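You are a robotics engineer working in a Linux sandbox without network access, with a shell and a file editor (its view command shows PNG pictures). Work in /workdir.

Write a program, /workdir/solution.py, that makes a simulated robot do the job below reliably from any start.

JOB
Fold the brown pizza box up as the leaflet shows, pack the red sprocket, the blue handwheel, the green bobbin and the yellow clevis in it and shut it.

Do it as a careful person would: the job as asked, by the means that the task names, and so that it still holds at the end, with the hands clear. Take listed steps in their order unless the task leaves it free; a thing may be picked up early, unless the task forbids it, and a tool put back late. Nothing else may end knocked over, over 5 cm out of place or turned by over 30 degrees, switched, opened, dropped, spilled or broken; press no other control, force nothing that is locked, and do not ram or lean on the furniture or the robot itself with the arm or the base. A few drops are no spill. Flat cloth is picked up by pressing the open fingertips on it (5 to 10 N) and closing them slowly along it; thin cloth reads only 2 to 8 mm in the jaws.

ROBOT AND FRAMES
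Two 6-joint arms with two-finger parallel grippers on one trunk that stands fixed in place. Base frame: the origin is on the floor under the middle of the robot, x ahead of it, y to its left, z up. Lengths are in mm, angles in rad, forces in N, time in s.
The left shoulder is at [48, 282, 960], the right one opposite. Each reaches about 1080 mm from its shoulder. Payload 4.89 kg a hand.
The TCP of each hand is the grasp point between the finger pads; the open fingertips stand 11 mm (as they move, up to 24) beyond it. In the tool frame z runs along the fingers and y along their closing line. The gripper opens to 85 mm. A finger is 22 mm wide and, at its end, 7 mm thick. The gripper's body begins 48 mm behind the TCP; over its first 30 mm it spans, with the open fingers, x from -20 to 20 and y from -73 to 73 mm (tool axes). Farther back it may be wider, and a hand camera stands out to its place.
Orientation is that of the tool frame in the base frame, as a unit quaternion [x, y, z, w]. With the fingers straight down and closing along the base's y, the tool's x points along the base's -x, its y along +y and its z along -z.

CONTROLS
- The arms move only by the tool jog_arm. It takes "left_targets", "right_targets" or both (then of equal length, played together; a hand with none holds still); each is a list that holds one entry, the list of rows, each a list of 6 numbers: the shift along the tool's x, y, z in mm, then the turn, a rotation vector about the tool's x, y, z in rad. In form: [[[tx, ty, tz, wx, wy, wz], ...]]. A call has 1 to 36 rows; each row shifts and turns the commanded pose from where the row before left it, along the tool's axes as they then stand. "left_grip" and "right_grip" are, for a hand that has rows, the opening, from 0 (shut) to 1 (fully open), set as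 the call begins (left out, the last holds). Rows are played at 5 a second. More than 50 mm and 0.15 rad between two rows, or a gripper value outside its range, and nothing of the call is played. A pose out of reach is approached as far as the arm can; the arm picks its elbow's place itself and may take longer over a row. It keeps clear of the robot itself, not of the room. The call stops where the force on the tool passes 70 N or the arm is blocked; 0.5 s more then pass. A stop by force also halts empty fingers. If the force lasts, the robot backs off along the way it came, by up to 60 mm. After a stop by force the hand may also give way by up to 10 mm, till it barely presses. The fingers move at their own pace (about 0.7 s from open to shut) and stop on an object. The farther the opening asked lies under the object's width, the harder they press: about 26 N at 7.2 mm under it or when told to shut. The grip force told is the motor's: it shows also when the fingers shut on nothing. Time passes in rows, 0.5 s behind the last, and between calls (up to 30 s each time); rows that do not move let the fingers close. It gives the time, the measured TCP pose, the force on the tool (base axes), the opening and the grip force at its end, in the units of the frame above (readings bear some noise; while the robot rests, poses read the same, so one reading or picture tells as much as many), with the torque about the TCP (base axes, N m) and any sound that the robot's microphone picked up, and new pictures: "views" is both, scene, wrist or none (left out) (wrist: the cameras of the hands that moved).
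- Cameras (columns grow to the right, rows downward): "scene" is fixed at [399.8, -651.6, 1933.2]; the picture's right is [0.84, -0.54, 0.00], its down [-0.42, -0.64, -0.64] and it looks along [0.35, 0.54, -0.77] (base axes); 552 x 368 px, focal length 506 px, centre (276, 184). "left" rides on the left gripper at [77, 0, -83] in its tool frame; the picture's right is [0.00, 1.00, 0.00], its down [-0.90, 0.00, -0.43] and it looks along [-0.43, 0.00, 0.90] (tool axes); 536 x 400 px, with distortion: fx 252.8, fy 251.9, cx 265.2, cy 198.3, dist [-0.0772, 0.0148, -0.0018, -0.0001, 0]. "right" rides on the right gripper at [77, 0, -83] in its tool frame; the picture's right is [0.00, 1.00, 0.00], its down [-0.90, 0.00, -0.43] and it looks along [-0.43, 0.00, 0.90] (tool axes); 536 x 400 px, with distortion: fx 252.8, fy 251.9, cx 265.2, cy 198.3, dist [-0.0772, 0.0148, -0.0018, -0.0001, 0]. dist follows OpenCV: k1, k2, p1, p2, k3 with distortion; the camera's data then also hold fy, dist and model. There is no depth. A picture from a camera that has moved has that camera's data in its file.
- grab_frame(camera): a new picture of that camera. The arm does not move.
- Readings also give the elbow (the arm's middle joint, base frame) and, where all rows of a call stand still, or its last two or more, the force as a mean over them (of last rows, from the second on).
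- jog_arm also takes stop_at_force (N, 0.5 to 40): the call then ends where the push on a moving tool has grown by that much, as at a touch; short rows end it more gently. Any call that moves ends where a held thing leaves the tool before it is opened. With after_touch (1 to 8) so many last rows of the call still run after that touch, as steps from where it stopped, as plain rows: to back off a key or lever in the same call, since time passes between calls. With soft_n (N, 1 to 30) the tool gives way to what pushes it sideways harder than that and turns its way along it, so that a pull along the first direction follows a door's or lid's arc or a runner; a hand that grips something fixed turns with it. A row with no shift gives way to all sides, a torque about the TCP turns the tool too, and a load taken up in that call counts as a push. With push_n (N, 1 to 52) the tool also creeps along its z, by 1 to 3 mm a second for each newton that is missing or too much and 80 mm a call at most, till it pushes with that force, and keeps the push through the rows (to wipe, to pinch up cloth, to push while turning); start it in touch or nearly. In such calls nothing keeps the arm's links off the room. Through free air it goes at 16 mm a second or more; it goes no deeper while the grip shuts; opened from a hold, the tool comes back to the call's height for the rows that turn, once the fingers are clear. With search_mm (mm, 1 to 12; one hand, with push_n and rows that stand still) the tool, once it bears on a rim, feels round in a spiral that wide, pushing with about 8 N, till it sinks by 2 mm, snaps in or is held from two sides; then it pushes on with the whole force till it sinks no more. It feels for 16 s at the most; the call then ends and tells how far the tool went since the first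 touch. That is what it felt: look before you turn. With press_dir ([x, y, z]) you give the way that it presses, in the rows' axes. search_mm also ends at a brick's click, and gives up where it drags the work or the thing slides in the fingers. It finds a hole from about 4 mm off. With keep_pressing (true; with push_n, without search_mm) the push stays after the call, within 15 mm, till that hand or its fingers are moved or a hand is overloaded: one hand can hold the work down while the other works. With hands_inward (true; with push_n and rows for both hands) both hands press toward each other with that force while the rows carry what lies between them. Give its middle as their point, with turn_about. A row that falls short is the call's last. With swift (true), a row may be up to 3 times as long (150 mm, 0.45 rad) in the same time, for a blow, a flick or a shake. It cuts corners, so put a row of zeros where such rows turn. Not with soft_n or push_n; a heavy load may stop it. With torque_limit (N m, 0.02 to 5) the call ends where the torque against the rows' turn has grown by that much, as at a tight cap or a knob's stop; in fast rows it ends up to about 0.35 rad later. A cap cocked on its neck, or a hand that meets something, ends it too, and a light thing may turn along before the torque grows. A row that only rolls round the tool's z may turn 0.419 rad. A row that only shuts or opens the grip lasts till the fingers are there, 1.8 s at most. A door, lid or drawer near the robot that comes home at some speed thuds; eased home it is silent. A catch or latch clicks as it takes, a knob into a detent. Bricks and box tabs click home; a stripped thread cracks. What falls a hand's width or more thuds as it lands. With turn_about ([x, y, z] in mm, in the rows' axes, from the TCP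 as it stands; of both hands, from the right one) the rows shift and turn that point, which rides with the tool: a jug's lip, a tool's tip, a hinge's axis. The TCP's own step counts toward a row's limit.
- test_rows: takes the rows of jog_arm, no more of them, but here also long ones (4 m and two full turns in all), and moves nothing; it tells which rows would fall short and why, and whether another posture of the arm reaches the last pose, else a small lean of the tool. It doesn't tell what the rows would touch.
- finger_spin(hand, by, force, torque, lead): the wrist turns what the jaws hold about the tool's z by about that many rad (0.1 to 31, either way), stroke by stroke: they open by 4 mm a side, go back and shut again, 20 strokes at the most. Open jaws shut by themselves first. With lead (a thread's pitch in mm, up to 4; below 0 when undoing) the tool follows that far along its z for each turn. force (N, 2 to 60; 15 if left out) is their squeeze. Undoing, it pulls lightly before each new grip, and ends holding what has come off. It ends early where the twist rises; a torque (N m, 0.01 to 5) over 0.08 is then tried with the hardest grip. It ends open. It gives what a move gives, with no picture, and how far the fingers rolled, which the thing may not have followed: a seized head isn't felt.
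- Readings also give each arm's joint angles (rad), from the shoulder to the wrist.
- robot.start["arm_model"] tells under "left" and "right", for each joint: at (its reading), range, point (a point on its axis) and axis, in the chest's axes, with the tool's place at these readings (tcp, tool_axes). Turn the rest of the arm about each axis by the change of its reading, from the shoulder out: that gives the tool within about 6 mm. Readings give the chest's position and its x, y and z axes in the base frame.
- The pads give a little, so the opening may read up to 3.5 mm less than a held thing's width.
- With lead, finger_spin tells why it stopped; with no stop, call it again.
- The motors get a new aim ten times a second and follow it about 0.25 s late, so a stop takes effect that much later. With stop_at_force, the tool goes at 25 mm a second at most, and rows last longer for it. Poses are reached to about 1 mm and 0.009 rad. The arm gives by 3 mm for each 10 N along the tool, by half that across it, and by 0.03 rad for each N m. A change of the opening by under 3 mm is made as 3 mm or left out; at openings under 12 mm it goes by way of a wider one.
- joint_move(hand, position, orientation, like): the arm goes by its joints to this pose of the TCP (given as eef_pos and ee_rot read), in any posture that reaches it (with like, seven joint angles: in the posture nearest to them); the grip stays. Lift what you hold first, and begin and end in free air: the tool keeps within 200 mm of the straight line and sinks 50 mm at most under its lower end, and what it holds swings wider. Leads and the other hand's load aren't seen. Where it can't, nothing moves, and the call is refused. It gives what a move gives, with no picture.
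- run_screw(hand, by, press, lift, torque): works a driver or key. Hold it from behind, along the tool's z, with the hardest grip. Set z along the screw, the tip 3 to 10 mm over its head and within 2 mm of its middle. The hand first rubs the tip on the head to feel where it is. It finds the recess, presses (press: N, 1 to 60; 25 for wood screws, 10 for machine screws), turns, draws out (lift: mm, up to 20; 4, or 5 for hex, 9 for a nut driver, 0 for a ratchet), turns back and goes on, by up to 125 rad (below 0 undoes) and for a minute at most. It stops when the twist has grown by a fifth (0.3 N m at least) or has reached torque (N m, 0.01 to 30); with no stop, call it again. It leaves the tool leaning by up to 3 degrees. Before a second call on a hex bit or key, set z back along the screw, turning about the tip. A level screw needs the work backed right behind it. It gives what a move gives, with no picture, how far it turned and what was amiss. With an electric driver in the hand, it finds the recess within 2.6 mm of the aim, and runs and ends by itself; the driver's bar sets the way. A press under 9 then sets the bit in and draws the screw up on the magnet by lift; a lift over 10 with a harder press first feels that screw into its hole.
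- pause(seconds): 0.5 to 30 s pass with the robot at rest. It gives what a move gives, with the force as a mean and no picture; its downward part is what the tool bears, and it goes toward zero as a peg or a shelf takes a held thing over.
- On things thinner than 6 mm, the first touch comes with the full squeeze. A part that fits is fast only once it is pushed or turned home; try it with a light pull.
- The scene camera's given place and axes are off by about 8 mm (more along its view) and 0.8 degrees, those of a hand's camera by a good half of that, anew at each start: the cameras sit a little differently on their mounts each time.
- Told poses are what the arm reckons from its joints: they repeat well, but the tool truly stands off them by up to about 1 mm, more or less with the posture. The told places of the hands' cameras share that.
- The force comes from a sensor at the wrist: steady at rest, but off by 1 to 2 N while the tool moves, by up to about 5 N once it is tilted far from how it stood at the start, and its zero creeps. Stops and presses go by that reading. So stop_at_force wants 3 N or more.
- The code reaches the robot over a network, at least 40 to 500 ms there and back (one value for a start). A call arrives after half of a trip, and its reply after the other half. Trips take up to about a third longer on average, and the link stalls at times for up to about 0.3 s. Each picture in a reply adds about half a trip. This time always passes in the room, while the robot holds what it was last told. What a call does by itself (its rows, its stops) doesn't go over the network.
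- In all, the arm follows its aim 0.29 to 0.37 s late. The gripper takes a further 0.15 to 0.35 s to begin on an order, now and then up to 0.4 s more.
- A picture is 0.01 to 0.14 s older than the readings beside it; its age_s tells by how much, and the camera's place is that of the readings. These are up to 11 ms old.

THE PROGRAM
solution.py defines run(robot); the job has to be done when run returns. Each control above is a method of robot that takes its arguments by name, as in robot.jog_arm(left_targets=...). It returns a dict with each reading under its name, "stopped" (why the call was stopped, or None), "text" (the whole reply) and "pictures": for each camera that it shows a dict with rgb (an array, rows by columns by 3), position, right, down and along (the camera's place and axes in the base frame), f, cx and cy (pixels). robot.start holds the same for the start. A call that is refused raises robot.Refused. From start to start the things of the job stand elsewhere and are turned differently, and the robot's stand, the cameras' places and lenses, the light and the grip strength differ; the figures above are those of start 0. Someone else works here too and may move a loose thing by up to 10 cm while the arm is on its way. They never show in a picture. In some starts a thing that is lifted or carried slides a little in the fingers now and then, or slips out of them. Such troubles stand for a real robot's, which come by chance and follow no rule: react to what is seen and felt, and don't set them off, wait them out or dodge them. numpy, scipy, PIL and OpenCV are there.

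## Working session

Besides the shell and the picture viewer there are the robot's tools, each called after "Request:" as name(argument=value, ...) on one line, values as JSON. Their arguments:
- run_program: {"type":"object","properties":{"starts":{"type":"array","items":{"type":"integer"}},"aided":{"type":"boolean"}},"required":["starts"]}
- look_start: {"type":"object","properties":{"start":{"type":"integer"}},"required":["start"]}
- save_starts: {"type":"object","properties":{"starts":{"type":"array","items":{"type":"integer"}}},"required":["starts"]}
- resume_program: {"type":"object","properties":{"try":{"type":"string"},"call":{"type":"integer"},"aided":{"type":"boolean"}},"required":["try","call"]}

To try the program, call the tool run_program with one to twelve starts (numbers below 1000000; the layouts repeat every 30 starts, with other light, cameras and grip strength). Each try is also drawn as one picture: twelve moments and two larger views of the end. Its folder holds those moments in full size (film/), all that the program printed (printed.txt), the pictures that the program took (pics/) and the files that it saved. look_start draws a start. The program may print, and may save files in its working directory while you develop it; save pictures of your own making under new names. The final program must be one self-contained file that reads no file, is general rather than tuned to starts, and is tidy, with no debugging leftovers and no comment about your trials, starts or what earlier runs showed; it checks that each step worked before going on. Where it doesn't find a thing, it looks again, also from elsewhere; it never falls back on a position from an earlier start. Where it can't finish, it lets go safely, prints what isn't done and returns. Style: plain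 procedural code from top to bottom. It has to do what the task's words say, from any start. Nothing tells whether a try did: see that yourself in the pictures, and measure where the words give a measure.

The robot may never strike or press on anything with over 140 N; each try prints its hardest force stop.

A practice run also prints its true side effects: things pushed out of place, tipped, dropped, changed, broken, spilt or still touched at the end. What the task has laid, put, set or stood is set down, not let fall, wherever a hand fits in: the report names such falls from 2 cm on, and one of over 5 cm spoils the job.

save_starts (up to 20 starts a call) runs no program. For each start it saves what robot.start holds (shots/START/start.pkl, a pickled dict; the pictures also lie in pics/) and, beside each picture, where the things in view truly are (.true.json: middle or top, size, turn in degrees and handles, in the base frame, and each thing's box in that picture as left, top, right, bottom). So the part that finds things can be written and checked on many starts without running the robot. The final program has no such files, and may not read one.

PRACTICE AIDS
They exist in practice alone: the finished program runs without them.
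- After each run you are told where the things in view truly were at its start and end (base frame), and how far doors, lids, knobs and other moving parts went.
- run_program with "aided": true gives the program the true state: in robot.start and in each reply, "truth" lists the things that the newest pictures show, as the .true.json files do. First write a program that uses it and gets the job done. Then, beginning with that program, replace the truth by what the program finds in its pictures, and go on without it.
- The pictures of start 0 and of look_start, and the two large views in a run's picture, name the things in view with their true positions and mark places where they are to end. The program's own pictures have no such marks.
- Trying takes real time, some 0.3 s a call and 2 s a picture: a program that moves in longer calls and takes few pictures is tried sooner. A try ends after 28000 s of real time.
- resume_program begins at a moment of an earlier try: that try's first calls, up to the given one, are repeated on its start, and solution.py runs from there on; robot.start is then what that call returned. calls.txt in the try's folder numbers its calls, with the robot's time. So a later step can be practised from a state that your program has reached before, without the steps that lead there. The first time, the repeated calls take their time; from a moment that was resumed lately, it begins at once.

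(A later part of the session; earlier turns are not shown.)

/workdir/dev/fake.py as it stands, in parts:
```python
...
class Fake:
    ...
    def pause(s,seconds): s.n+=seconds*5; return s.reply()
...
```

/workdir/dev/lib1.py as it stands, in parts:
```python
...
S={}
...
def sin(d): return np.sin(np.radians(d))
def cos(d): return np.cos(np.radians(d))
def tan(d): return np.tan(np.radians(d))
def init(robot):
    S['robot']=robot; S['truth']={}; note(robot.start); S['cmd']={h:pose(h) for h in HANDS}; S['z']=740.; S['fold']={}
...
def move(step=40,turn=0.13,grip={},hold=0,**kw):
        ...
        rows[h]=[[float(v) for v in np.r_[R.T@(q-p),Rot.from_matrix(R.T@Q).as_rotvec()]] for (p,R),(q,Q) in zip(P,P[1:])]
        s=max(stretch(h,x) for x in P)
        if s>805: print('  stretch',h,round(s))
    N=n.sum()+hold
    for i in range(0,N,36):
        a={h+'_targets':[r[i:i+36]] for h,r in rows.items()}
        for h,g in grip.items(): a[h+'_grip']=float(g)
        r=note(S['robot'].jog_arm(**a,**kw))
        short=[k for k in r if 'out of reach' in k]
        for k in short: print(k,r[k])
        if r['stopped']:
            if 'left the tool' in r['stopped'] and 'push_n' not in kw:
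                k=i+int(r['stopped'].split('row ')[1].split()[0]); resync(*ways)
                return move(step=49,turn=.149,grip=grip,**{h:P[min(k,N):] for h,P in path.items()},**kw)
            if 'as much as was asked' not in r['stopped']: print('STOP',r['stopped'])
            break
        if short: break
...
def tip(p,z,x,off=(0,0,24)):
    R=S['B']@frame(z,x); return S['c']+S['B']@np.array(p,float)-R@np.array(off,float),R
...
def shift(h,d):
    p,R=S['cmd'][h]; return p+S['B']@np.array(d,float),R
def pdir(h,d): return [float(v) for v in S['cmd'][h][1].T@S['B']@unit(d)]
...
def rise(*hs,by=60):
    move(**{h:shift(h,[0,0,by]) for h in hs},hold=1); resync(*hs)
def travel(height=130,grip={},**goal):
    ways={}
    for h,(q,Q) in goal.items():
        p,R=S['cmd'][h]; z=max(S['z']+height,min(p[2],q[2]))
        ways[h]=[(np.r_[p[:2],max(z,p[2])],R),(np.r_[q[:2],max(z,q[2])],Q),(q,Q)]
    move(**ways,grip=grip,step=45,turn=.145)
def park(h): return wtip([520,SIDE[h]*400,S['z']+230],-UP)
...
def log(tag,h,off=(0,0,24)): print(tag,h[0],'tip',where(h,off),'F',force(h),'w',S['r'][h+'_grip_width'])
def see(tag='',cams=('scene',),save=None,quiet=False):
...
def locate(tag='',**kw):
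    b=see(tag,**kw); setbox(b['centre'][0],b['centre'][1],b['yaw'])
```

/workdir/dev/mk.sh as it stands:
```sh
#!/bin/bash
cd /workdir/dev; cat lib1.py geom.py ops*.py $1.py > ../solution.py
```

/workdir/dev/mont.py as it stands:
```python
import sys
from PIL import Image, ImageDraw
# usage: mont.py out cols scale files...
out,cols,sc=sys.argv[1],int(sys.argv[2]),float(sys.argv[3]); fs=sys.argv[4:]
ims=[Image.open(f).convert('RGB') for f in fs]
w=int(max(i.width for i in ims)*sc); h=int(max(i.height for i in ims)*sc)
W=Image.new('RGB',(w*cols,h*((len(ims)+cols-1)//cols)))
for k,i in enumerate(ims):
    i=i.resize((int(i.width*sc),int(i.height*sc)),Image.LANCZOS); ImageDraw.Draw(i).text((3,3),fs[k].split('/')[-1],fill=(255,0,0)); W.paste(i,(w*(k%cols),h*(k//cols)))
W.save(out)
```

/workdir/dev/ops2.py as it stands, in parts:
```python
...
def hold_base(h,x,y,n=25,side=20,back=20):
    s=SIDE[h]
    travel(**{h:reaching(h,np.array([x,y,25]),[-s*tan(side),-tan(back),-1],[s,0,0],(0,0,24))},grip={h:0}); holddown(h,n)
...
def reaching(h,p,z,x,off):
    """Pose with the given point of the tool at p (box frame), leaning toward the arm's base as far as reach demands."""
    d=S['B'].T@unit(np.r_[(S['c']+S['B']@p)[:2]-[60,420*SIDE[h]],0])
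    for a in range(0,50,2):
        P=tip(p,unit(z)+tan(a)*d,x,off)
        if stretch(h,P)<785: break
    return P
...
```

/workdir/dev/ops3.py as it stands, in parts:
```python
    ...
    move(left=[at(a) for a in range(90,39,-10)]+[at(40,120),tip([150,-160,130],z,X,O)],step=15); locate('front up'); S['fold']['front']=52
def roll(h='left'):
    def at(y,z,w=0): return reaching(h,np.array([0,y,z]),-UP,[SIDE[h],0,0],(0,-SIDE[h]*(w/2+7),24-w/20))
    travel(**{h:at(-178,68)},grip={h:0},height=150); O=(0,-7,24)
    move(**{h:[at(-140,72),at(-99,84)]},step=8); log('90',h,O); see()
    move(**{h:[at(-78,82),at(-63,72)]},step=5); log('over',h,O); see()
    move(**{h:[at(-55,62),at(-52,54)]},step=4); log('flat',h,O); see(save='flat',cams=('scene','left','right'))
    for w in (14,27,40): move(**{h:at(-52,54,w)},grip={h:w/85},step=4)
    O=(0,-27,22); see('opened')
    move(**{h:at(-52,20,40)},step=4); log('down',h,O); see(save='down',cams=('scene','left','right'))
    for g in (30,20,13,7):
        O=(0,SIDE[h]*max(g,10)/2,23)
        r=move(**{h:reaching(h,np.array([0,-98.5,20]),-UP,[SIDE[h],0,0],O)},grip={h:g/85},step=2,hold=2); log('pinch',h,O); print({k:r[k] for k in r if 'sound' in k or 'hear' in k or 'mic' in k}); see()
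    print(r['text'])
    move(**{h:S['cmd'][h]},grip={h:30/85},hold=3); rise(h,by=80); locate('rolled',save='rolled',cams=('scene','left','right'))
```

Request:
resume_program(try="019_start0", call=93, aided=true)

```text
start 0: the program ran to its end; ended at 334 s after 50 calls; force stops 0; side effects: none; picture: runs/020_start0/film.png
truly, at the start (base frame, mm): brown pizza box middle [828.0, 106.0, 741.0], turned 21.0 degrees; red sprocket middle [967.0, -289.0, 750.0], turned 73.0 degrees; brown pizza box inside top [828.0, 107.0, 743.0], turned 21.0 degrees; blue handwheel middle [742.0, -170.0, 751.0], turned 142.0 degrees; green bobbin middle [941.0, -170.0, 752.0], turned -124.0 degrees; yellow clevis middle [814.0, -189.0, 750.0], turned 65.0 degrees; brown pizza box left back ear middle [677.0, 177.0, 741.0], turned to 0.0 degrees (shut 90.0, open 0.0); brown pizza box left lid wing middle [643.0, 292.0, 741.0], turned to 0.0 degrees (shut 90.0, open 0.0); brown pizza box back wall middle [785.0, 219.0, 741.0], turned to -0.0 degrees (shut 90.0, open 0.0); brown pizza box lid middle [743.0, 327.0, 741.0], turned to 0.0 degrees (shut 90.0, open 0.0); brown pizza box left side middle [720.0, 64.0, 741.0], turned to 0.0 degrees (shut 90.0, open 0.0); brown pizza box lid flap middle [703.0, 431.0, 741.0], turned to 0.0 degrees (shut 90.0, open 0.0); brown pizza box right lid wing middle [841.0, 368.0, 741.0], turned to 0.0 degrees (shut 90.0, open 0.0); brown pizza box right back ear middle [893.0, 260.0, 741.0], turned to 0.0 degrees (shut 90.0, open 0.0); brown pizza box right side middle [937.0, 147.0, 741.0], turned to 0.0 degrees (shut 90.0, open 0.0); brown pizza box left front ear middle [764.0, -50.0, 741.0], turned to -0.0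 degrees (shut 90.0, open 0.0)
truly, at the end (base frame, mm): brown pizza box middle [734.0, 176.0, 741.0], turned 90.0 degrees; red sprocket middle [967.0, -289.0, 750.0], turned 73.0 degrees; brown pizza box inside top [733.0, 176.0, 743.0], turned 90.0 degrees; blue handwheel middle [742.0, -170.0, 751.0], turned 142.0 degrees; green bobbin middle [941.0, -170.0, 752.0], turned -124.0 degrees; yellow clevis middle [814.0, -189.0, 750.0], turned 65.0 degrees; brown pizza box right lid wing middle [494.0, 283.0, 730.0], turned to -0.3 degrees (shut 90.0, open 0.0); brown pizza box right back ear middle [638.0, 244.0, 769.0], turned to 84.2 degrees (shut 90.0, open 0.0); brown pizza box right side middle [734.0, 271.0, 766.0], turned to 82.5 degrees (shut 90.0, open 0.0); brown pizza box lid middle [497.0, 177.0, 731.0], turned to -2.0 degrees (shut 90.0, open 0.0); brown pizza box back wall middle [613.0, 176.0, 740.0], turned to -3.1 degrees (shut 90.0, open 0.0); brown pizza box lid flap middle [386.0, 177.0, 721.0], turned to -0.0 degrees (shut 90.0, open 0.0); brown pizza box left back ear middle [637.0, 109.0, 769.0], turned to 80.9 degrees (shut 90.0, open 0.0); brown pizza box right front ear middle [828.0, 242.0, 770.0], turned to 89.2 degrees (shut 90.0, open 0.0); brown pizza box left lid wing middle [494.0, 70.0, 730.0], turned to 0.0 degrees (shut 90.0, open 0.0); brown pizza box inner wall middle [850.0, 176.0, 810.0], turned to 2.0 degrees (shut 90.0, open 0.0)
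truly, parts that move: brown pizza box left back ear turns from 90 (shut) to 0 (open) degrees: 0 at the start, -10.4 to 142.8 on the way, 80.9 at the end; brown pizza box left lid wing turns from 90 (shut) to 0 (open) degrees: 0 at the start, 0 to 0 on the way, 0 at the end; brown pizza box back wall turns from 90 (shut) to 0 (open) degrees: -0 at the start, -3.4 to -0 on the way, -3.1 at the end; brown pizza box lid turns from 90 (shut) to 0 (open) degrees: 0 at the start, -2 to 0 on the way, -2 at the end; brown pizza box left side turns from 90 (shut) to 0 (open) degrees: 0 at the start, 0 to 139.5 on the way, 82.5 at the end; brown pizza box lid flap turns from 90 (shut) to 0 (open) degrees: 0 at the start, 0 to 0 on the way, -0 at the end; brown pizza box right lid wing turns from 90 (shut) to 0 (open) degrees: 0 at the start, -0.3 to 0 on the way, -0.3 at the end; brown pizza box right back ear turns from 90 (shut) to 0 (open) degrees: 0 at the start, -10.4 to 144.5 on the way, 84.2 at the end
': 59.8, 'fw': 95.0, 'lfe': 120.6} [734.0, 176.0, 741.0] 90.0 0 
  opened {'rbe': 84.2, 'rs': 80.9, 'bw': -3.2, 'lbe': 80.9, 'rfe': 121.4, 'ls': 80.8, 'iw': 12.3, 'wt': 65.3, 'fw': 93.8, 'lfe': 121.8} [734.0, 176.0, 741.0] 90.0 0 
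down l tip [  1.2 -53.8  23.7] F [ 0.  -3.7  8.3] w 48.4
   {'rbe': 84.2, 'rs': 91.1, 'l': -2.0, 'bw': -3.2, 'lbe': 80.9, 'rfe': 112.2, 'ls': 89.9, 'iw': 9.3, 'wt': 87.4, 'fw': 89.8, 'lfe': 102.4} [734.0, 176.0, 741.0] 90.0 0 
pinch l tip [  1.6 -99.2  21.8] F [-0.8 -0.2  5.2] w 48.0
{}
   {'rbe': 84.2, 'rs': 88.8, 'l': -2.0, 'bw': -3.2, 'lbe': 80.9, 'ls': 88.6, 'iw': 7.8, 'wt': 87.4, 'fw': 86.5, 'lfe': 96.8} [734.0, 176.0, 741.0] 90.0 0 
pinch l tip [  1.4 -98.1  21.1] F [-0.1  0.7  4.1] w 48.0
{}
   {'rbe': 84.2, 'rs': 88.1, 'l': -2.0, 'bw': -3.2, 'lbe': 80.9, 'ls': 88.3, 'iw': 7.7, 'wt': 89.2, 'fw': 82.0, 'lfe': 91.1} [734.0, 176.0, 741.0] 90.0 0 
pinch l tip [  1.4 -98.1  21.3] F [0.5 0.2 3.7] w 48.0
{}
   {'rbe': 84.2, 'rs': 88.1, 'l': -2.0, 'bw': -3.2, 'lbe': 80.9, 'ls': 88.5, 'iw': 7.7, 'wt': 90.8, 'fw': 77.9, 'lfe': 88.6} [735.0, 176.0, 741.0] 90.0 0 
pinch l tip [  1.5 -98.   20.9] F [0.3 0.5 5.2] w 48.0
{}
   {'rbe': 84.2, 'rs': 88.0, 'l': -2.0, 'bw': -3.2, 'lbe': 80.9, 'ls': 88.4, 'iw': 7.7, 'wt': 91.1, 'fw': 76.5, 'lfe': 88.5} [735.0, 176.0, 741.0] 90.0 0 
time_s: 318.3
left_eef_pos: [827.1, 177.5, 783.9]
left_ee_rot: [0.705, 0.709, -0.003, -0.001]
left_force: [-0.5, 0.3, 5.2]
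left_mean force: [-0.91, 0.34, 4.91]
left_wrist_torque: [-0.07, 0.0, -0.02]
left_grip_width: 48.0
left_finger_force: 2.9
left_joint angles: [0.136, 0.953, 0.0, 1.094, 2.044, 1.566, -1.429]
left_elbow: [401.9, 365.9, 1206.1]
right_eef_pos: [686.9, 179.1, 767.7]
right_ee_rot: [0.024, 0.966, 0.183, 0.18]
right_force: [-1.1, -1.4, 25.2]
right_mean force: [-1.35, -1.42, 25.37]
right_still pressing with: 25
right_wrist_torque: [0.1, 0.23, 0.02]
right_grip_width: 0.0
right_finger_force: 20.2
right_joint angles: [0.581, 0.997, 0.0, 1.307, 2.815, 1.478, 0.656]
right_elbow: [354.1, -218.1, 1191.0]
left joints allow a turn about the tool's z of: [1.571, -4.363]
chest position: [-0.5, -0.2, 960.0]
chest axes: [[1.0, 0.0, 0.0008], [0.0, 1.0, 0.0002], [-0.0008, -0.0002, 1.0]]
  rolled {'rbe': 84.2, 'rs': 82.5, 'bw': -3.2, 'lbe': 80.9, 'rfe': 89.2, 'ls': 82.5, 'iw': 2.0, 'wt': 53.1, 'fw': 54.0, 'lfe': 83.6} [735.0, 176.0, 741.0] 90.0 0 
  parked {'rbe': 84.2, 'rs': 82.5, 'l': -2.0, 'bw': -3.1, 'lbe': 80.9, 'rfe': 89.2, 'iw': 2.0} [734.0, 176.0, 741.0] 90.0 0
```

```bash
cd /workdir; head -20 runs/020_start0/printed.txt | cut -c1-260; cd runs/020_start0; python ../../dev/mont.py /tmp/a.png 3 1 flat_scene.png flat_left.png flat_right.png down_scene.png down_left.png down_right.png; cat calls.txt | tail -52 | tr '\n' ';'
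```

```text
  start {'rbe': 84.4, 'rs': 82.6, 'l': -1.7, 'bw': -2.8, 'lbe': 80.9, 'rfe': 89.2, 'ls': 82.5} [734.0, 177.0, 741.0] 91.0 0 
  seesaw {'rbe': 84.2, 'l': -1.7, 'bw': -3.4, 'lbe': 80.9, 'rfe': 89.2} [732.0, 177.0, 760.0] 91.0 11 
  propped {'rbe': 84.2, 'l': -1.7, 'bw': -3.4, 'lbe': 80.9, 'rfe': 89.2} [733.0, 177.0, 754.0] 91.0 7 
  held {'rbe': 84.2, 'rs': 82.5, 'bw': -3.4, 'lbe': 80.9, 'rfe': 89.2, 'ls': 82.5, 'iw': 1.3, 'wt': 3.1, 'fw': 25.7, 'lfe': 83.6} [734.0, 176.0, 741.0] 90.0 0 
up l tip [  71.9 -105.1   84.2] F [-0.6 -4.3  0.1] w 0.0
  up {'rbe': 84.2, 'rs': 82.4, 'bw': -3.2, 'lbe': 80.9, 'rfe': 92.0, 'ls': 81.3, 'iw': 4.6, 'wt': 6.5, 'fw': 90.7, 'lfe': 91.7} [734.0, 176.0, 741.0] 90.0 0 
  front up {'rbe': 84.2, 'rs': 82.3, 'l': -1.9, 'bw': -3.2, 'lbe': 80.9, 'rfe': 89.2, 'ls': 81.3, 'wt': 1.4, 'fw': 50.5, 'lfe': 83.6} [734.0, 176.0, 741.0] 90.0 0 
90 l tip [  1.6 -99.4  82.5] F [ 0.5 -1.4 -0.8] w 0.0
   {'rbe': 84.2, 'rs': 82.3, 'bw': -3.2, 'lbe': 80.9, 'rfe': 89.9, 'ls': 80.6, 'iw': 3.0, 'wt': 3.7, 'fw': 90.1, 'lfe': 90.0} [734.0, 176.0, 741.0] 90.0 0 
over l tip [  1.9 -64.6  72.6] F [ 0.3 -4.6  1.2] w 0.0
   {'rbe': 84.2, 'rs': 81.1, 'bw': -3.2, 'lbe': 80.9, 'rfe': 127.9, 'ls': 79.3, 'iw': 12.7, 'wt': 37.1, 'fw': 94.4, 'lfe': 119.7} [734.0, 176.0, 741.0] 90.0 0 
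flat l tip [  1.9 -55.2  59.9] F [ 1.1 -6.5 11.6] w 0.0
   {'rbe': 84.2, 'rs': 80.0, 'bw': -3.2, 'lbe': 80.9, 'rfe': 129.8, 'ls': 79.0, 'iw': 13.0, 'wt': 59.8, 'fw': 95.0, 'lfe': 120.6} [734.0, 176.0, 741.0] 90.0 0 
  opened {'rbe': 84.2, 'rs': 80.9, 'bw': -3.2, 'lbe': 80.9, 'rfe': 121.4, 'ls': 80.8, 'iw': 12.3, 'wt': 65.3, 'fw': 93.8, 'lfe': 121.8} [734.0, 176.0, 741.0] 90.0 0 
down l tip [  1.2 -53.8  23.7] F [ 0.  -3.7  8.3] w 48.4
   {'rbe': 84.2, 'rs': 91.1, 'l': -2.0, 'bw': -3.2, 'lbe': 80.9, 'rfe': 112.2, 'ls': 89.9, 'iw': 9.3, 'wt': 87.4, 'fw': 89.8, 'lfe': 102.4} [734.0, 176.0, 741.0] 90.0 0 
pinch l tip [  1.6 -99.2  21.8] F [-0.8 -0.2  5.2] w 48.0
{}
   {'rbe': 84.2, 'rs': 88.8, 'l': -2.0, 'bw': -3.2, 'lbe': 80.9, 'ls': 88.6, 'iw': 7.8, 'wt': 87.4, 'fw': 86.5, 'lfe': 96.8} [734.0, 176.0, 741.0] 90.0 0 
pinch l tip [  1.4 -98.1  21.1] F [-0.1  0.7  4.1] w 48.0
92 249.8 s jog_arm;93 249.9 s grab_frame;94 250.0 s grab_frame;95 255.8 s jog_arm;96 259.4 s jog_arm;97 259.4 s grab_frame;98 261.4 s jog_arm;99 264.2 s jog_arm;100 264.2 s grab_frame;101 266.8 s jog_arm;102 268.5 s jog_arm;103 270.0 s jog_arm;104 270.1 s grab_frame;105 275.3 s jog_arm;106 280.9 s pause;107 280.9 s grab_frame;108 286.9 s jog_arm;109 286.9 s grab_frame;110 294.1 s jog_arm;111 297.1 s jog_arm;112 297.2 s grab_frame;113 299.8 s jog_arm;114 299.9 s grab_frame;115 302.0 s jog_arm;116 302.1 s grab_frame;117 302.2 s grab_frame;118 302.3 s grab_frame;119 304.2 s jog_arm;120 306.1 s jog_arm;121 307.9 s jog_arm;122 308.0 s grab_frame;123 311.3 s jog_arm;124 311.3 s grab_frame;125 311.4 s grab_frame;126 311.6 s grab_frame;127 313.4 s jog_arm;128 313.4 s grab_frame;129 315.2 s jog_arm;130 315.3 s grab_frame;131 316.9 s jog_arm;132 316.9 s grab_frame;133 318.3 s jog_arm;134 318.4 s grab_frame;135 325.3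 s jog_arm;136 326.5 s jog_arm;137 327.4 s jog_arm;138 327.5 s grab_frame;139 327.6 s grab_frame;140 327.7 s grab_frame;141 329.3 s jog_arm;142 334.2 s jog_arm;143 334.2 s grab_frame;
```

View /tmp/a.png

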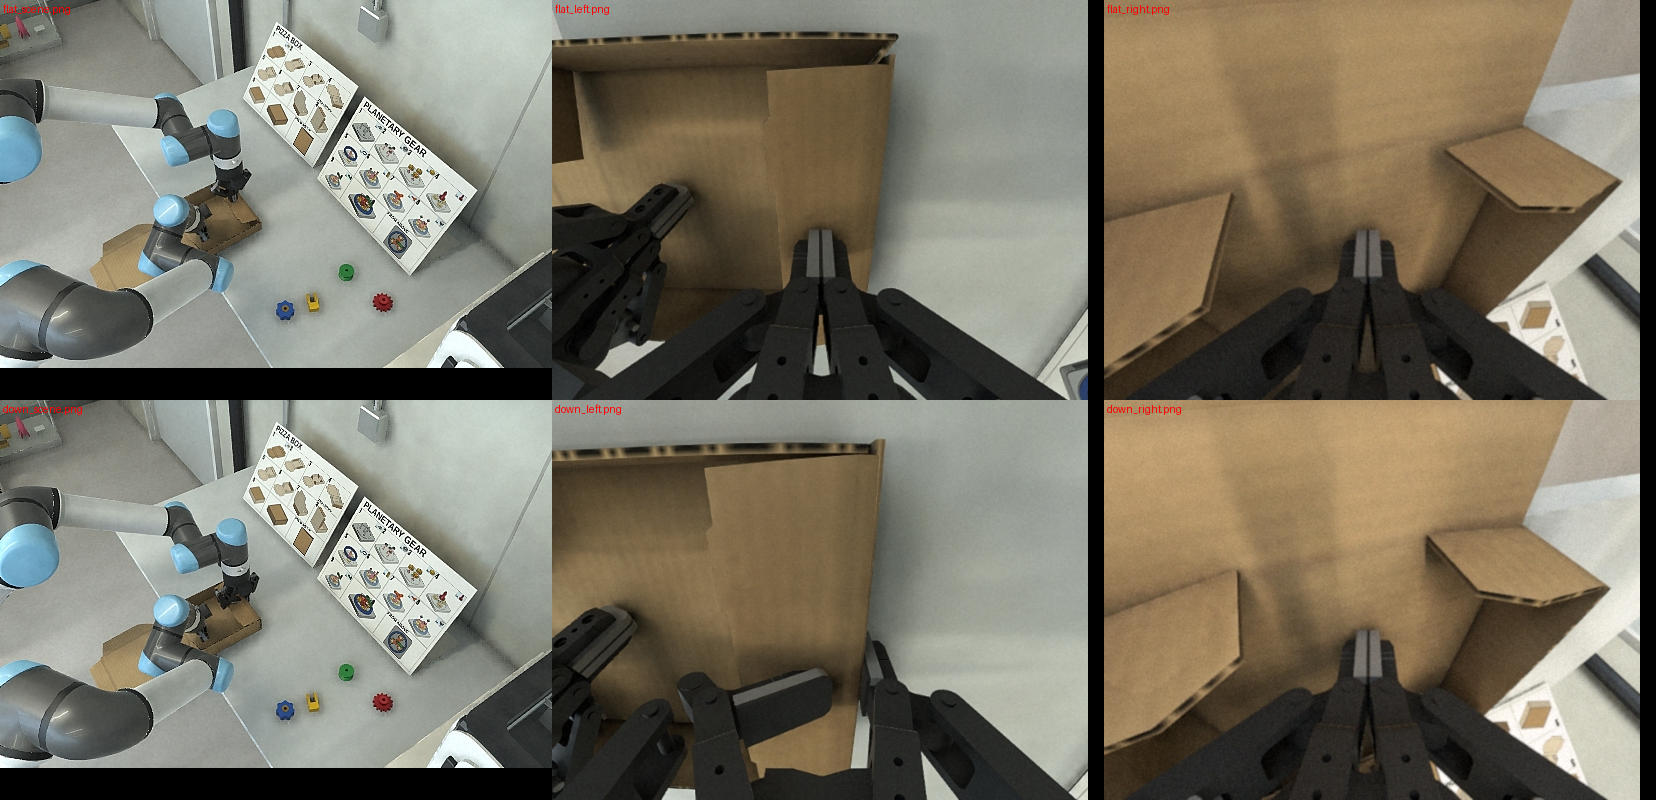

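```bash
cd /workdir/dev
python - <<'E'
s=open('ops3.py').read()
s=s[:s.index('def roll')]
s+='''def knee(a,b=8):
    return np.array([0,-96.5-49*cos(a)-6.7*cos(a+b),1.5+49*sin(a)+6.7*sin(a+b)])
def curl(h='left'):
    s=SIDE[h]
    def at(a,psi,r=17,dy=0):
        d=np.array([0,sin(psi),cos(psi)]); return tip(knee(a)+r*d+[0,dy,0],-d,[s,0,0])
    def wide(y): return reaching(h,np.array([0,y,66]),-UP,[s,0,0],(0,s*42.5,11))
    travel(**{h:wide(-178)},grip={h:1},height=140)
    move(**{h:at(90,0,dy=0)},step=8); see('around')
    move(**{h:at(90,0)},grip={h:0},hold=4); log('pinched',h); see()
    move(**{h:[at(80,3),at(70,7),at(60,15),at(54,25),at(52,38),at(52,52)]},step=4,turn=.08); log('curled',h); see()
    S['robot'].pause(seconds=5)
    move(**{h:[at(52,30),at(54,10)]},step=6); see('back')
    move(**{h:at(54,10)},grip={h:45/85},hold=3); move(**{h:at(54,10,r=75)}); locate('curl'); S['fold']['inner']=46
def roll(h='left'):
    s=SIDE[h]; w=45; O=(0,-s*w/2,22)
    def at(p,off=O): return reaching(h,np.array(p,float),-UP,[s,0,0],off)
    def arc(psi,r=34): 
        d=np.array([0,sin(psi),cos(psi)]); n=np.array([0,-cos(psi),sin(psi)]); k=7*(psi<90)
        return at(knee(86)+(r+k)*d+1.5*n-[0,k,0])
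    move(**{h:[at([0,-150,115]),at([0,-150,80])]},grip={h:w/85},step=15); see('outside')
    move(**{h:[at([0,-110,82]),at([0,-85,82]),arc(65)]},step=6); log('65',h,O); see()
    move(**{h:[arc(a) for a in (75,85,95,105)]},step=4); log('105',h,O); see(save='flat',cams=('scene','left'))
    move(**{h:[arc(a) for a in (115,125,135)]},step=4); log('135',h,O); see(save='down',cams=('scene','left'))
    for g,z,y in ((32,27,-104),(22,22,-100),(14,20,-99),(5,20,-98.5)):
        O=(0,s*max(g,10)/2,23)
        r=move(**{h:at([0,y,z],O)},grip={h:g/85},step=2,hold=2); log('pinch',h,O); print({k:r[k] for k in r if 'left' not in k and 'right' not in k and k not in ('text','truth','pictures','time_s') and 'chest' not in k}); see()
    move(**{h:S['cmd'][h]},grip={h:30/85},hold=3); rise(h,by=80); locate('rolled',save='rolled',cams=('scene','left'))
'''
open('ops3.py','w').write(s)
E
cat > e16.py <<'E'
def run(robot):
    init(robot); locate('start'); S['fold']={k+s:a for s in '+-' for k,a in (('side',82),('front ear',85),('back ear',85))}; S['fold']['front']=52
    rise('right',by=90)
    hold_base('right',-48,15,side=38,back=15)
    curl()
    roll()
    rise('right',by=90)
    travel(left=park('left'),right=park('right')); locate('parked')
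E
./mk.sh e16;  python fake.py -v 615 177 685 170
```

```text
== edge 615.0 y0 177.0 rows 194
257 rise gap 431 r j3 0.91 err 0 jump 0.08 room 320;  
258 hold_base gap 275 r j7 0.88 err 0 jump 0.07 room 20; {'r:side-': -9, 'r:back ear-': -3} 
259 curl gap 34 l j3 0.78 err 0 jump 0.22 room 53; {'l:inner': 11} 
260 roll gap 68 l j3 0.66 err 0 jump 0.11 room 49; {'l:inner': -8, 'l:front': 11, 'l:top': 9} 
261 rise gap 66 r j7 0.88 err 0 jump 0.05 room 50; {'r:side-': 7} 
262 travel gap 61 l j3 0.85 err 0 jump 0.09 room 130; r j3 0.85 err 0 jump 0.07 room 128;  
== edge 685.0 y0 170.0 rows 193
257 rise gap 431 r j3 0.91 err 0 jump 0.08 room 345;  
258 hold_base gap 320 r j7 0.87 err 0 jump 0.09 room 20; {'r:side-': -9, 'r:back ear-': -3} 
259 curl gap 34 l j3 0.55 err 0 jump 0.24 room 53; {'l:inner': 10} 
260 roll gap 68 l j3 0.61 err 0 jump 0.08 room 55; {'l:inner': -8, 'l:front': 11, 'l:top': 9} 
261 rise gap 66 r j7 0.87 err 0 jump 0.05 room 50; {'r:side-': 7} 
262 travel gap 61 l j3 0.60 err 0 jump 0.16 room 130; r j3 0.85 err 0 jump 0.10 room 128;  
```

```bash
cd /workdir/dev; sed -i "s/hold_base('right',-48,15,side=38,back=15)/hold_base('right',-34,10,side=33,back=8)/" e16.py; sed -i "s/return np.array(\[0,-96.5-49\*cos(a)/return np.array([12,-96.5-49*cos(a)/; s/np.array(\[0,y,66\])/np.array([12,y,66])/; s/at(\[0,/at([12,/g" ops3.py; ./mk.sh e16;  python fake.py -v 615 177 685 170
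```

```text
== edge 615.0 y0 177.0 rows 192
257 rise gap 431 r j3 0.91 err 0 jump 0.08 room 320;  
258 hold_base gap 265 r j7 0.89 err 0 jump 0.09 room 24; {'r:side-': 6} 
259 curl gap 12 l j3 0.80 err 0 jump 0.22 room 53; {'l:inner': 11} <<<
260 roll gap 55 l j3 0.63 err 0 jump 0.12 room 49; {'l:inner': -8, 'l:front ear+': 11, 'l:front': 11, 'l:top': 9} 
261 rise gap 53 r j7 0.89 err 0 jump 0.05 room 54;  
262 travel gap 48 l j3 0.85 err 0 jump 0.09 room 130; r j3 0.85 err 0 jump 0.09 room 131;  
== edge 685.0 y0 170.0 rows 191
257 rise gap 431 r j3 0.91 err 0 jump 0.08 room 345;  
258 hold_base gap 316 r j2 0.84 err 0 jump 0.12 room 24; {'r:side-': 6} 
259 curl gap 12 l j3 0.58 err 0 jump 0.23 room 53; {'l:inner': 10} <<<
260 roll gap 55 l j3 0.63 err 0 jump 0.08 room 55; {'l:inner': -8, 'l:front ear+': 11, 'l:front': 11, 'l:top': 9} 
261 rise gap 53 r j2 0.88 err 0 jump 0.05 room 54;  
262 travel gap 48 l j3 0.62 err 0 jump 0.17 room 130; r j3 0.85 err 0 jump 0.12 room 131;  
```

Request:
resume_program(try="020_start0", call=109, aided=true)

```text
start 0: the program ran to its end; ended at 355 s after 43 calls; force stops 0; side effects: none; picture: runs/021_start0/film.png
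truly, at the start (base frame, mm): brown pizza box middle [828.0, 106.0, 741.0], turned 21.0 degrees; red sprocket middle [967.0, -289.0, 750.0], turned 73.0 degrees; brown pizza box inside top [828.0, 107.0, 743.0], turned 21.0 degrees; blue handwheel middle [742.0, -170.0, 751.0], turned 142.0 degrees; green bobbin middle [941.0, -170.0, 752.0], turned -124.0 degrees; yellow clevis middle [814.0, -189.0, 750.0], turned 65.0 degrees; brown pizza box left back ear middle [677.0, 177.0, 741.0], turned to 0.0 degrees (shut 90.0, open 0.0); brown pizza box left lid wing middle [643.0, 292.0, 741.0], turned to 0.0 degrees (shut 90.0, open 0.0); brown pizza box back wall middle [785.0, 219.0, 741.0], turned to -0.0 degrees (shut 90.0, open 0.0); brown pizza box lid middle [743.0, 327.0, 741.0], turned to 0.0 degrees (shut 90.0, open 0.0); brown pizza box left side middle [720.0, 64.0, 741.0], turned to 0.0 degrees (shut 90.0, open 0.0); brown pizza box lid flap middle [703.0, 431.0, 741.0], turned to 0.0 degrees (shut 90.0, open 0.0); brown pizza box right lid wing middle [841.0, 368.0, 741.0], turned to 0.0 degrees (shut 90.0, open 0.0); brown pizza box right back ear middle [893.0, 260.0, 741.0], turned to 0.0 degrees (shut 90.0, open 0.0); brown pizza box right side middle [937.0, 147.0, 741.0], turned to 0.0 degrees (shut 90.0, open 0.0); brown pizza box left front ear middle [764.0, -50.0, 741.0], turned to -0.0 degrees (shut 90.0, open 0.0)
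truly, at the end (base frame, mm): brown pizza box middle [736.0, 176.0, 741.0], turned 90.0 degrees; red sprocket middle [967.0, -289.0, 750.0], turned 73.0 degrees; brown pizza box inside top [734.0, 176.0, 743.0], turned 90.0 degrees; blue handwheel middle [742.0, -170.0, 751.0], turned 142.0 degrees; green bobbin middle [941.0, -170.0, 752.0], turned -124.0 degrees; yellow clevis middle [814.0, -189.0, 750.0], turned 65.0 degrees; brown pizza box right lid wing middle [496.0, 282.0, 730.0], turned to -0.3 degrees (shut 90.0, open 0.0); brown pizza box right back ear middle [640.0, 244.0, 769.0], turned to 84.2 degrees (shut 90.0, open 0.0); brown pizza box right side middle [736.0, 271.0, 766.0], turned to 82.5 degrees (shut 90.0, open 0.0); brown pizza box lid middle [499.0, 176.0, 731.0], turned to -2.0 degrees (shut 90.0, open 0.0); brown pizza box back wall middle [614.0, 176.0, 740.0], turned to -3.1 degrees (shut 90.0, open 0.0); brown pizza box lid flap middle [388.0, 176.0, 721.0], turned to -0.0 degrees (shut 90.0, open 0.0); brown pizza box left back ear middle [638.0, 108.0, 769.0], turned to 80.9 degrees (shut 90.0, open 0.0); brown pizza box right front ear middle [830.0, 241.0, 770.0], turned to 88.4 degrees (shut 90.0, open 0.0); brown pizza box left lid wing middle [495.0, 70.0, 731.0], turned to 0.0 degrees (shut 90.0, open 0.0); brown pizza box inner wall middle [843.0, 176.0, 799.0], turned to 70.9 degrees (shut 90.0, open 0.0)
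truly, parts that move: brown pizza box left back ear turns from 90 (shut) to 0 (open) degrees: 0 at the start, 0 to 80.9 on the way, 80.9 at the end; brown pizza box left lid wing turns from 90 (shut) to 0 (open) degrees: 0 at the start, 0 to 0 on the way, 0 at the end; brown pizza box back wall turns from 90 (shut) to 0 (open) degrees: -0 at the start, -3.4 to -0 on the way, -3.1 at the end; brown pizza box lid turns from 90 (shut) to 0 (open) degrees: 0 at the start, -2 to 0 on the way, -2 at the end; brown pizza box left side turns from 90 (shut) to 0 (open) degrees: 0 at the start, 0 to 87.6 on the way, 82.5 at the end; brown pizza box lid flap turns from 90 (shut) to 0 (open) degrees: 0 at the start, 0 to 0 on the way, -0 at the end; brown pizza box right lid wing turns from 90 (shut) to 0 (open) degrees: 0 at the start, -0.3 to 0 on the way, -0.3 at the end; brown pizza box right back ear turns from 90 (shut) to 0 (open) degrees: 0 at the start, 0 to 84.4 on the way, 84.2 at the end
rbe': 84.2, 'lbe': 80.9, 'rs': 82.2, 'ls': 80.5, 'lfe': 83.6, 'fw': 53.3, 'wt': 13.0, 'l': -1.9, 'iw': 75.2} [735.0, 176.0, 741.0] 90.0 0 
  back {'bw': -3.2, 'rbe': 84.2, 'lbe': 80.9, 'rs': 82.2, 'ls': 80.5, 'rfe': 89.2, 'lfe': 83.6, 'fw': 55.3, 'wt': 1.8, 'iw': 43.2} [735.0, 176.0, 741.0] 90.0 0 
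  curl {'bw': -3.2, 'rbe': 84.2, 'lbe': 80.9, 'rs': 82.2, 'ls': 80.5, 'rfe': 89.2, 'lfe': 83.6, 'fw': 51.4, 'wt': 1.5, 'iw': 43.0} [735.0, 176.0, 741.0] 90.0 0 
  outside {'bw': -3.2, 'rbe': 84.2, 'lbe': 80.9, 'rs': 82.2, 'ls': 80.5, 'rfe': 89.2, 'lfe': 83.6, 'fw': 51.4, 'wt': 1.5, 'iw': 43.0} [735.0, 176.0, 741.0] 90.0 0 
65 l tip [ 12.  -70.   75.9] F [ 0.5 -2.   1.2] w 44.9
   {'bw': -3.2, 'rbe': 84.2, 'lbe': 80.9, 'rs': 82.2, 'ls': 80.0, 'lfe': 90.7, 'fw': 90.6, 'wt': 4.9, 'l': -1.9, 'iw': 55.5} [735.0, 176.0, 741.0] 90.0 0 
105 l tip [ 12.  -66.2  51.4] F [0.3 0.4 3.4] w 45.1
   {'bw': -3.2, 'rbe': 84.2, 'lbe': 80.9, 'rs': 82.2, 'ls': 80.0, 'rfe': 89.5, 'lfe': 89.5, 'fw': 89.2, 'wt': 9.9, 'l': -1.9, 'iw': 93.0} [735.0, 176.0, 741.0] 90.0 0 
135 l tip [ 11.9 -70.8  40.5] F [ 1.  11.4 14.4] w 48.4
   {'bw': -3.2, 'rbe': 84.2, 'lbe': 80.9, 'rs': 82.4, 'ls': 82.1, 'rfe': 89.5, 'lfe': 89.4, 'fw': 89.4, 'wt': 13.6, 'iw': 108.2} [735.0, 176.0, 741.0] 90.0 0 
pinch l tip [  11.8 -104.1   33.4] F [ 0.3  3.4 12.7] w 32.8
{'stopped': None}
   {'bw': -3.1, 'rbe': 84.2, 'lbe': 80.9, 'rs': 84.1, 'ls': 84.0, 'rfe': 89.5, 'lfe': 89.5, 'fw': 89.3, 'wt': 23.0, 'iw': 112.2} [736.0, 176.0, 741.0] 90.0 0 
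pinch l tip [ 11.8 -98.3  27.8] F [ 0.4  5.9 11.3] w 24.4
{'stopped': None}
   {'bw': -3.1, 'rbe': 84.2, 'lbe': 80.9, 'rs': 85.5, 'ls': 85.5, 'rfe': 89.5, 'lfe': 89.5, 'fw': 89.4, 'wt': 32.5, 'iw': 115.4} [736.0, 176.0, 741.0] 90.0 0 
pinch l tip [ 11.7 -98.   21.9] F [0.3 2.5 5.1] w 15.2
{'stopped': None}
   {'bw': -3.1, 'rbe': 84.2, 'lbe': 80.9, 'rs': 87.2, 'ls': 87.2, 'rfe': 89.8, 'lfe': 89.8, 'fw': 90.4, 'wt': 45.4, 'iw': 121.6} [736.0, 176.0, 741.0] 90.0 0 
pinch l tip [ 11.6 -99.   20.1] F [-2.4 -1.2 -0.1] w 9.7
{'stopped': None}
   {'bw': -3.1, 'rbe': 84.2, 'lbe': 80.9, 'rs': 87.6, 'ls': 87.6, 'rfe': 90.0, 'lfe': 90.0, 'fw': 90.6, 'wt': 56.9, 'iw': 121.7} [736.0, 176.0, 741.0] 90.0 0 
  rolled {'bw': -3.1, 'rbe': 84.2, 'lbe': 80.9, 'rs': 82.5, 'ls': 82.5, 'rfe': 88.4, 'lfe': 83.6, 'fw': 52.1, 'wt': 26.9, 'iw': 70.9} [736.0, 176.0, 741.0] 90.0 0 
  parked {'bw': -3.1, 'rbe': 84.2, 'lbe': 80.9, 'rs': 82.5, 'rfe': 88.4, 'l': -2.0, 'iw': 70.9} [736.0, 176.0, 741.0] 90.0 0
```

```bash
cd /workdir/dev; head -7 ../runs/021_start0/printed.txt | cut -c1-220; tail -n +110 ../runs/021_start0/calls.txt | tr '\n' ';' | sed 's/ s / /g;s/jog_arm/j/g;s/grab_frame/g/g'; cat >> lib1.py <<'E'
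def heard():
    r=S['r']; x={k:r[k] for k in r if 'left' not in k and 'right' not in k and k not in ('text','truth','pictures','time_s','stopped') and 'chest' not in k}
    if x: print('   HEARD',x)
E
sed -i "s/^        short=\[k for k in r/        heard(); short=[k for k in r/" lib1.py
cat > e17.py <<'E'
def run(robot):
    init(robot); locate('start'); h='left'
    for i in range(3):
        move(**{h:shift(h,[0,0,-3])},step=1,hold=2); log('drag',h); see()
    move(**{h:S['cmd'][h]},grip={h:11/85},hold=4); log('loose',h); see()
    rise('right',by=70)
    travel(right=reaching('right',np.array([-50,-95,62]),[tan(35),-tan(5),-1],[-1,0,0],(0,0,24)),height=80)
    move(right=shift('right',[0,0,-15]),stop_at_force=4); log('touch','right'); see()
    for n in (8,15,25,35):
        move(right=S['cmd']['right'],hold=5,push_n=n,press_dir=pdir('right',-UP)); log('press','right'); see()
    move(**{h:S['cmd'][h]},grip={h:30/85},hold=3); see('open'); rise('right'); rise(h,by=80); locate('rolled',save='rolled',cams=('scene','left'))
E
./mk.sh e17
```

```text
  start {'bw': -3.2, 'rbe': 84.2, 'lbe': 80.9, 'rs': 82.3, 'ls': 81.3, 'rfe': 89.2, 'lfe': 83.6, 'fw': 50.5, 'wt': 1.4, 'l': -1.9} [734.0, 176.0, 741.0] 90.0 0 
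  around {'bw': -3.2, 'rbe': 84.2, 'lbe': 80.9, 'rs': 82.3, 'ls': 81.1, 'rfe': 89.2, 'lfe': 84.4, 'fw': 66.2, 'wt': 1.4, 'iw': 1.4} [735.0, 176.0, 741.0] 90.0 0 
pinched l tip [ 11.8 -96.3  74.4] F [ 0.2 -3.3 -0.3] w 2.9
   {'bw': -3.2, 'rbe': 84.2, 'lbe': 80.9, 'rs': 82.2, 'ls': 80.5, 'rfe': 92.2, 'lfe': 91.6, 'fw': 90.7} [735.0, 176.0, 741.0] 90.0 0 
curled l tip [  12.1 -116.1   57.7] F [ 2.5 -2.4  3.9] w 2.9
   {'bw': -3.2, 'rbe': 84.2, 'lbe': 80.9, 'rs': 82.2, 'ls': 80.5, 'lfe': 83.6, 'fw': 53.3, 'wt': 13.0, 'l': -1.9, 'iw': 75.2} [735.0, 176.0, 741.0] 90.0 0 
  back {'bw': -3.2, 'rbe': 84.2, 'lbe': 80.9, 'rs': 82.2, 'ls': 80.5, 'rfe': 89.2, 'lfe': 83.6, 'fw': 55.3, 'wt': 1.8, 'iw': 43.2} [735.0, 176.0, 741.0] 90.0 0 
110 287.1 g;111 288.6 j;112 292.8 j;113 294.4 j;114 296.1 j;115 303.2 j;116 305.2 j;117 305.3 g;118 308.1 j;119 308.1 g;120 312.1 j;121 312.2 g;122 317.8 pause;123 319.8 j;124 319.9 g;125 322.5 j;126 323.6 j;127 323.7 g;128 326.2 j;129 326.3 g;130 330.1 j;131 330.2 g;132 332.6 j;133 332.6 g;134 332.7 g;135 335.4 j;136 335.5 g;137 335.6 g;138 338.0 j;139 338.1 g;140 339.8 j;141 339.9 g;142 342.2 j;143 342.2 g;144 344.3 j;145 344.4 g;146 346.6 j;147 347.9 j;148 348.0 g;149 348.1 g;150 349.7 j;151 355.0 j;152 355.0 g;
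```

Request:
resume_program(try="021_start0", call=145, aided=true)

```text
start 0: the program ran to its end; ended at 370 s after 27 calls; force stops 0; side effects: none; picture: runs/022_start0/film.png
truly, at the start (base frame, mm): brown pizza box middle [828.0, 106.0, 741.0], turned 21.0 degrees; red sprocket middle [967.0, -289.0, 750.0], turned 73.0 degrees; brown pizza box inside top [828.0, 107.0, 743.0], turned 21.0 degrees; blue handwheel middle [742.0, -170.0, 751.0], turned 142.0 degrees; green bobbin middle [941.0, -170.0, 752.0], turned -124.0 degrees; yellow clevis middle [814.0, -189.0, 750.0], turned 65.0 degrees; brown pizza box left back ear middle [677.0, 177.0, 741.0], turned to 0.0 degrees (shut 90.0, open 0.0); brown pizza box left lid wing middle [643.0, 292.0, 741.0], turned to 0.0 degrees (shut 90.0, open 0.0); brown pizza box back wall middle [785.0, 219.0, 741.0], turned to -0.0 degrees (shut 90.0, open 0.0); brown pizza box lid middle [743.0, 327.0, 741.0], turned to 0.0 degrees (shut 90.0, open 0.0); brown pizza box left side middle [720.0, 64.0, 741.0], turned to 0.0 degrees (shut 90.0, open 0.0); brown pizza box lid flap middle [703.0, 431.0, 741.0], turned to 0.0 degrees (shut 90.0, open 0.0); brown pizza box right lid wing middle [841.0, 368.0, 741.0], turned to 0.0 degrees (shut 90.0, open 0.0); brown pizza box right back ear middle [893.0, 260.0, 741.0], turned to 0.0 degrees (shut 90.0, open 0.0); brown pizza box right side middle [937.0, 147.0, 741.0], turned to 0.0 degrees (shut 90.0, open 0.0); brown pizza box left front ear middle [764.0, -50.0, 741.0], turned to -0.0 degrees (shut 90.0, open 0.0)
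truly, at the end (base frame, mm): brown pizza box middle [734.0, 186.0, 742.0], turned 85.0 degrees; red sprocket middle [967.0, -289.0, 750.0], turned 73.0 degrees; brown pizza box inside top [732.0, 186.0, 743.0], turned 85.0 degrees; blue handwheel middle [742.0, -170.0, 751.0], turned 142.0 degrees; green bobbin middle [941.0, -170.0, 752.0], turned -124.0 degrees; yellow clevis middle [814.0, -189.0, 750.0], turned 65.0 degrees; brown pizza box inner wall middle [838.0, 176.0, 797.0], turned to 71.0 degrees (shut 90.0, open 0.0); brown pizza box left front ear middle [824.0, 112.0, 770.0], turned to 83.7 degrees (shut 90.0, open 0.0); brown pizza box wall top middle [860.0, 175.0, 784.0], turned to 33.8 degrees (shut 90.0, open 0.0); brown pizza box front wall middle [845.0, 176.0, 761.0], turned to 52.0 degrees (shut 90.0, open 0.0); brown pizza box right front ear middle [834.0, 243.0, 770.0], turned to 88.1 degrees (shut 90.0, open 0.0); brown pizza box left side middle [725.0, 92.0, 766.0], turned to 82.5 degrees (shut 90.0, open 0.0); brown pizza box right side middle [742.0, 280.0, 766.0], turned to 82.6 degrees (shut 90.0, open 0.0); brown pizza box left back ear middle [631.0, 127.0, 769.0], turned to 80.9 degrees (shut 90.0, open 0.0); brown pizza box right back ear middle [644.0, 262.0, 770.0], turned to 84.0 degrees (shut 90.0, open 0.0); brown pizza box back wall middle [613.0, 197.0, 740.0], turned to -2.8 degrees (shut 90.0, open 0.0)
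truly, parts that move: brown pizza box left back ear turns from 90 (shut) to 0 (open) degrees: 0 at the start, 0 to 80.9 on the way, 80.9 at the end; brown pizza box left lid wing turns from 90 (shut) to 0 (open) degrees: 0 at the start, 0 to 0 on the way, 0 at the end; brown pizza box back wall turns from 90 (shut) to 0 (open) degrees: -0 at the start, -3.2 to -0 on the way, -2.8 at the end; brown pizza box lid turns from 90 (shut) to 0 (open) degrees: 0 at the start, -1.9 to 0 on the way, -1.9 at the end; brown pizza box left side turns from 90 (shut) to 0 (open) degrees: 0 at the start, 0 to 87.9 on the way, 82.5 at the end; brown pizza box lid flap turns from 90 (shut) to 0 (open) degrees: 0 at the start, 0 to 0 on the way, 0 at the end; brown pizza box right lid wing turns from 90 (shut) to 0 (open) degrees: 0 at the start, 0 to 0 on the way, 0 at the end; brown pizza box right back ear turns from 90 (shut) to 0 (open) degrees: 0 at the start, 0 to 84.2 on the way, 84 at the end
  start {'wt': 57.2, 'iw': 121.6, 'fw': 90.6, 'ls': 87.6, 'rfe': 90.0, 'lfe': 90.0, 'lbe': 80.9, 'bw': -3.1, 'rs': 87.6, 'rbe': 84.2} [736.0, 176.0, 741.0] 90.0 0 
drag l tip [ 11.8 -92.8  19. ] F [-1.4 -2.5  5.6] w 9.2
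   {'wt': 59.4, 'iw': 120.0, 'fw': 90.5, 'ls': 87.8, 'rfe': 90.0, 'lfe': 90.0, 'lbe': 80.9, 'bw': -3.1, 'rs': 87.8, 'rbe': 84.2} [736.0, 176.0, 741.0] 90.0 0 
drag l tip [ 11.8 -92.8  18.9] F [-0.8 -0.1 11.6] w 9.2
   {'wt': 60.1, 'iw': 119.4, 'fw': 90.5, 'ls': 87.9, 'rfe': 90.0, 'lfe': 90.0, 'lbe': 80.9, 'bw': -3.1, 'rs': 87.9, 'rbe': 84.2} [736.0, 176.0, 741.0] 90.0 0 
drag l tip [ 11.9 -93.1  17.6] F [-0.6  0.3 13.1] w 9.2
   {'wt': 60.5, 'iw': 119.0, 'fw': 90.5, 'ls': 87.9, 'rfe': 90.0, 'lfe': 90.0, 'lbe': 80.9, 'bw': -3.1, 'rs': 87.9, 'rbe': 84.2} [736.0, 176.0, 741.0] 90.0 0 
loose l tip [ 11.6 -91.7  16.3] F [-0.7  2.9 -0.3] w 12.1
   {'wt': 53.9, 'iw': 120.3, 'fw': 90.4, 'ls': 87.8, 'rfe': 89.8, 'lfe': 89.8, 'lbe': 80.9, 'bw': -3.1, 'rs': 87.8, 'rbe': 84.2} [736.0, 176.0, 741.0] 90.0 0 
touch r tip [-49.9 -94.8  62.1] F [0.2 0.3 0.6] w 0.0
   {'wt': 54.3, 'iw': 119.6, 'fw': 90.3, 'ls': 87.8, 'rfe': 89.8, 'lfe': 89.8, 'lbe': 80.9, 'bw': -3.1, 'rs': 87.8, 'rbe': 84.2} [737.0, 177.0, 742.0] 90.0 0 
press r tip [-49.8 -95.1  61.3] F [-0.7  1.6  8.2] w 0.0
   {'wt': 54.5, 'iw': 119.5, 'fw': 90.3, 'ls': 87.8, 'rfe': 89.8, 'lfe': 89.8, 'lbe': 80.9, 'bw': -3.1, 'rs': 87.8, 'rbe': 84.2} [737.0, 177.0, 742.0] 90.0 0 
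press r tip [-49.9 -95.3  60.8] F [-0.6  2.7 14.7] w 0.0
   {'wt': 55.9, 'iw': 118.2, 'fw': 90.2, 'ls': 87.8, 'rfe': 89.7, 'lfe': 89.7, 'lbe': 80.9, 'bw': -3.1, 'rs': 87.8, 'rbe': 84.2} [737.0, 177.0, 742.0] 90.0 0 
press r tip [-50.2 -99.2  57.1] F [ 0.3 -5.4 21.7] w 0.0
   {'wt': 60.2, 'iw': 114.6, 'fw': 90.5, 'ls': 87.9, 'rfe': 90.4, 'lfe': 90.4, 'lbe': 80.9, 'bw': -3.1, 'rs': 87.9, 'rbe': 84.2} [737.0, 176.0, 742.0] 90.0 0 
press r tip [ -50.3 -100.5   55.5] F [  2.  -10.4  34.1] w 0.0
   {'wt': 60.1, 'iw': 114.7, 'fw': 90.5, 'ls': 87.9, 'rfe': 90.4, 'lfe': 90.4, 'lbe': 80.9, 'bw': -3.1, 'rs': 87.9, 'rbe': 84.2} [737.0, 176.0, 742.0] 90.0 0 
  open {'wt': 60.2, 'iw': 99.9, 'fw': 90.5, 'ls': 87.9, 'rfe': 90.5, 'lfe': 90.4, 'lbe': 80.9, 'bw': -3.1, 'rs': 87.9, 'rbe': 84.2} [737.0, 176.0, 742.0] 90.0 0 
  rolled {'wt': 33.8, 'iw': 71.0, 'fw': 52.0, 'ls': 82.5, 'rfe': 88.1, 'lfe': 83.7, 'lbe': 80.9, 'bw': -2.8, 'rs': 82.6, 'rbe': 84.0} [734.0, 186.0, 742.0] 85.0 0
```

```bash
cd /workdir/dev; cat > e17.py <<'E'
def run(robot):
    init(robot); locate('start'); h='left'
    def at(g): return reaching(h,np.array([12,-98.5,20]),-UP,[1,0,0],(0,max(g,10)/2,23))
    move(left=at(20),grip={h:20/85},hold=3); log('loose',h); see()
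    rise('right',by=70)
    travel(right=reaching('right',np.array([-45,-92,68]),[tan(30),-tan(5),-1],[0,1,0],(0,0,24)),height=80)
    move(right=shift('right',[0,0,-20]),stop_at_force=4); log('touch','right'); see()
    move(right=S['cmd']['right'],hold=8,push_n=25,press_dir=pdir('right',-UP),keep_pressing=True); log('press','right'); see()
    for g in (16,13,9,0):
        move(left=at(g),grip={h:g/85},hold=5); log('pinch',h); log('  ','right'); see()
    print(S['r']['text'][-500:])
    move(**{h:S['cmd'][h]},grip={h:30/85},hold=3); see('open',save='open',cams=('scene','left','right')); rise('right'); rise(h,by=80); locate('rolled',save='rolled',cams=('scene','left'))
E
./mk.sh e17
```

```text
(no output)
```

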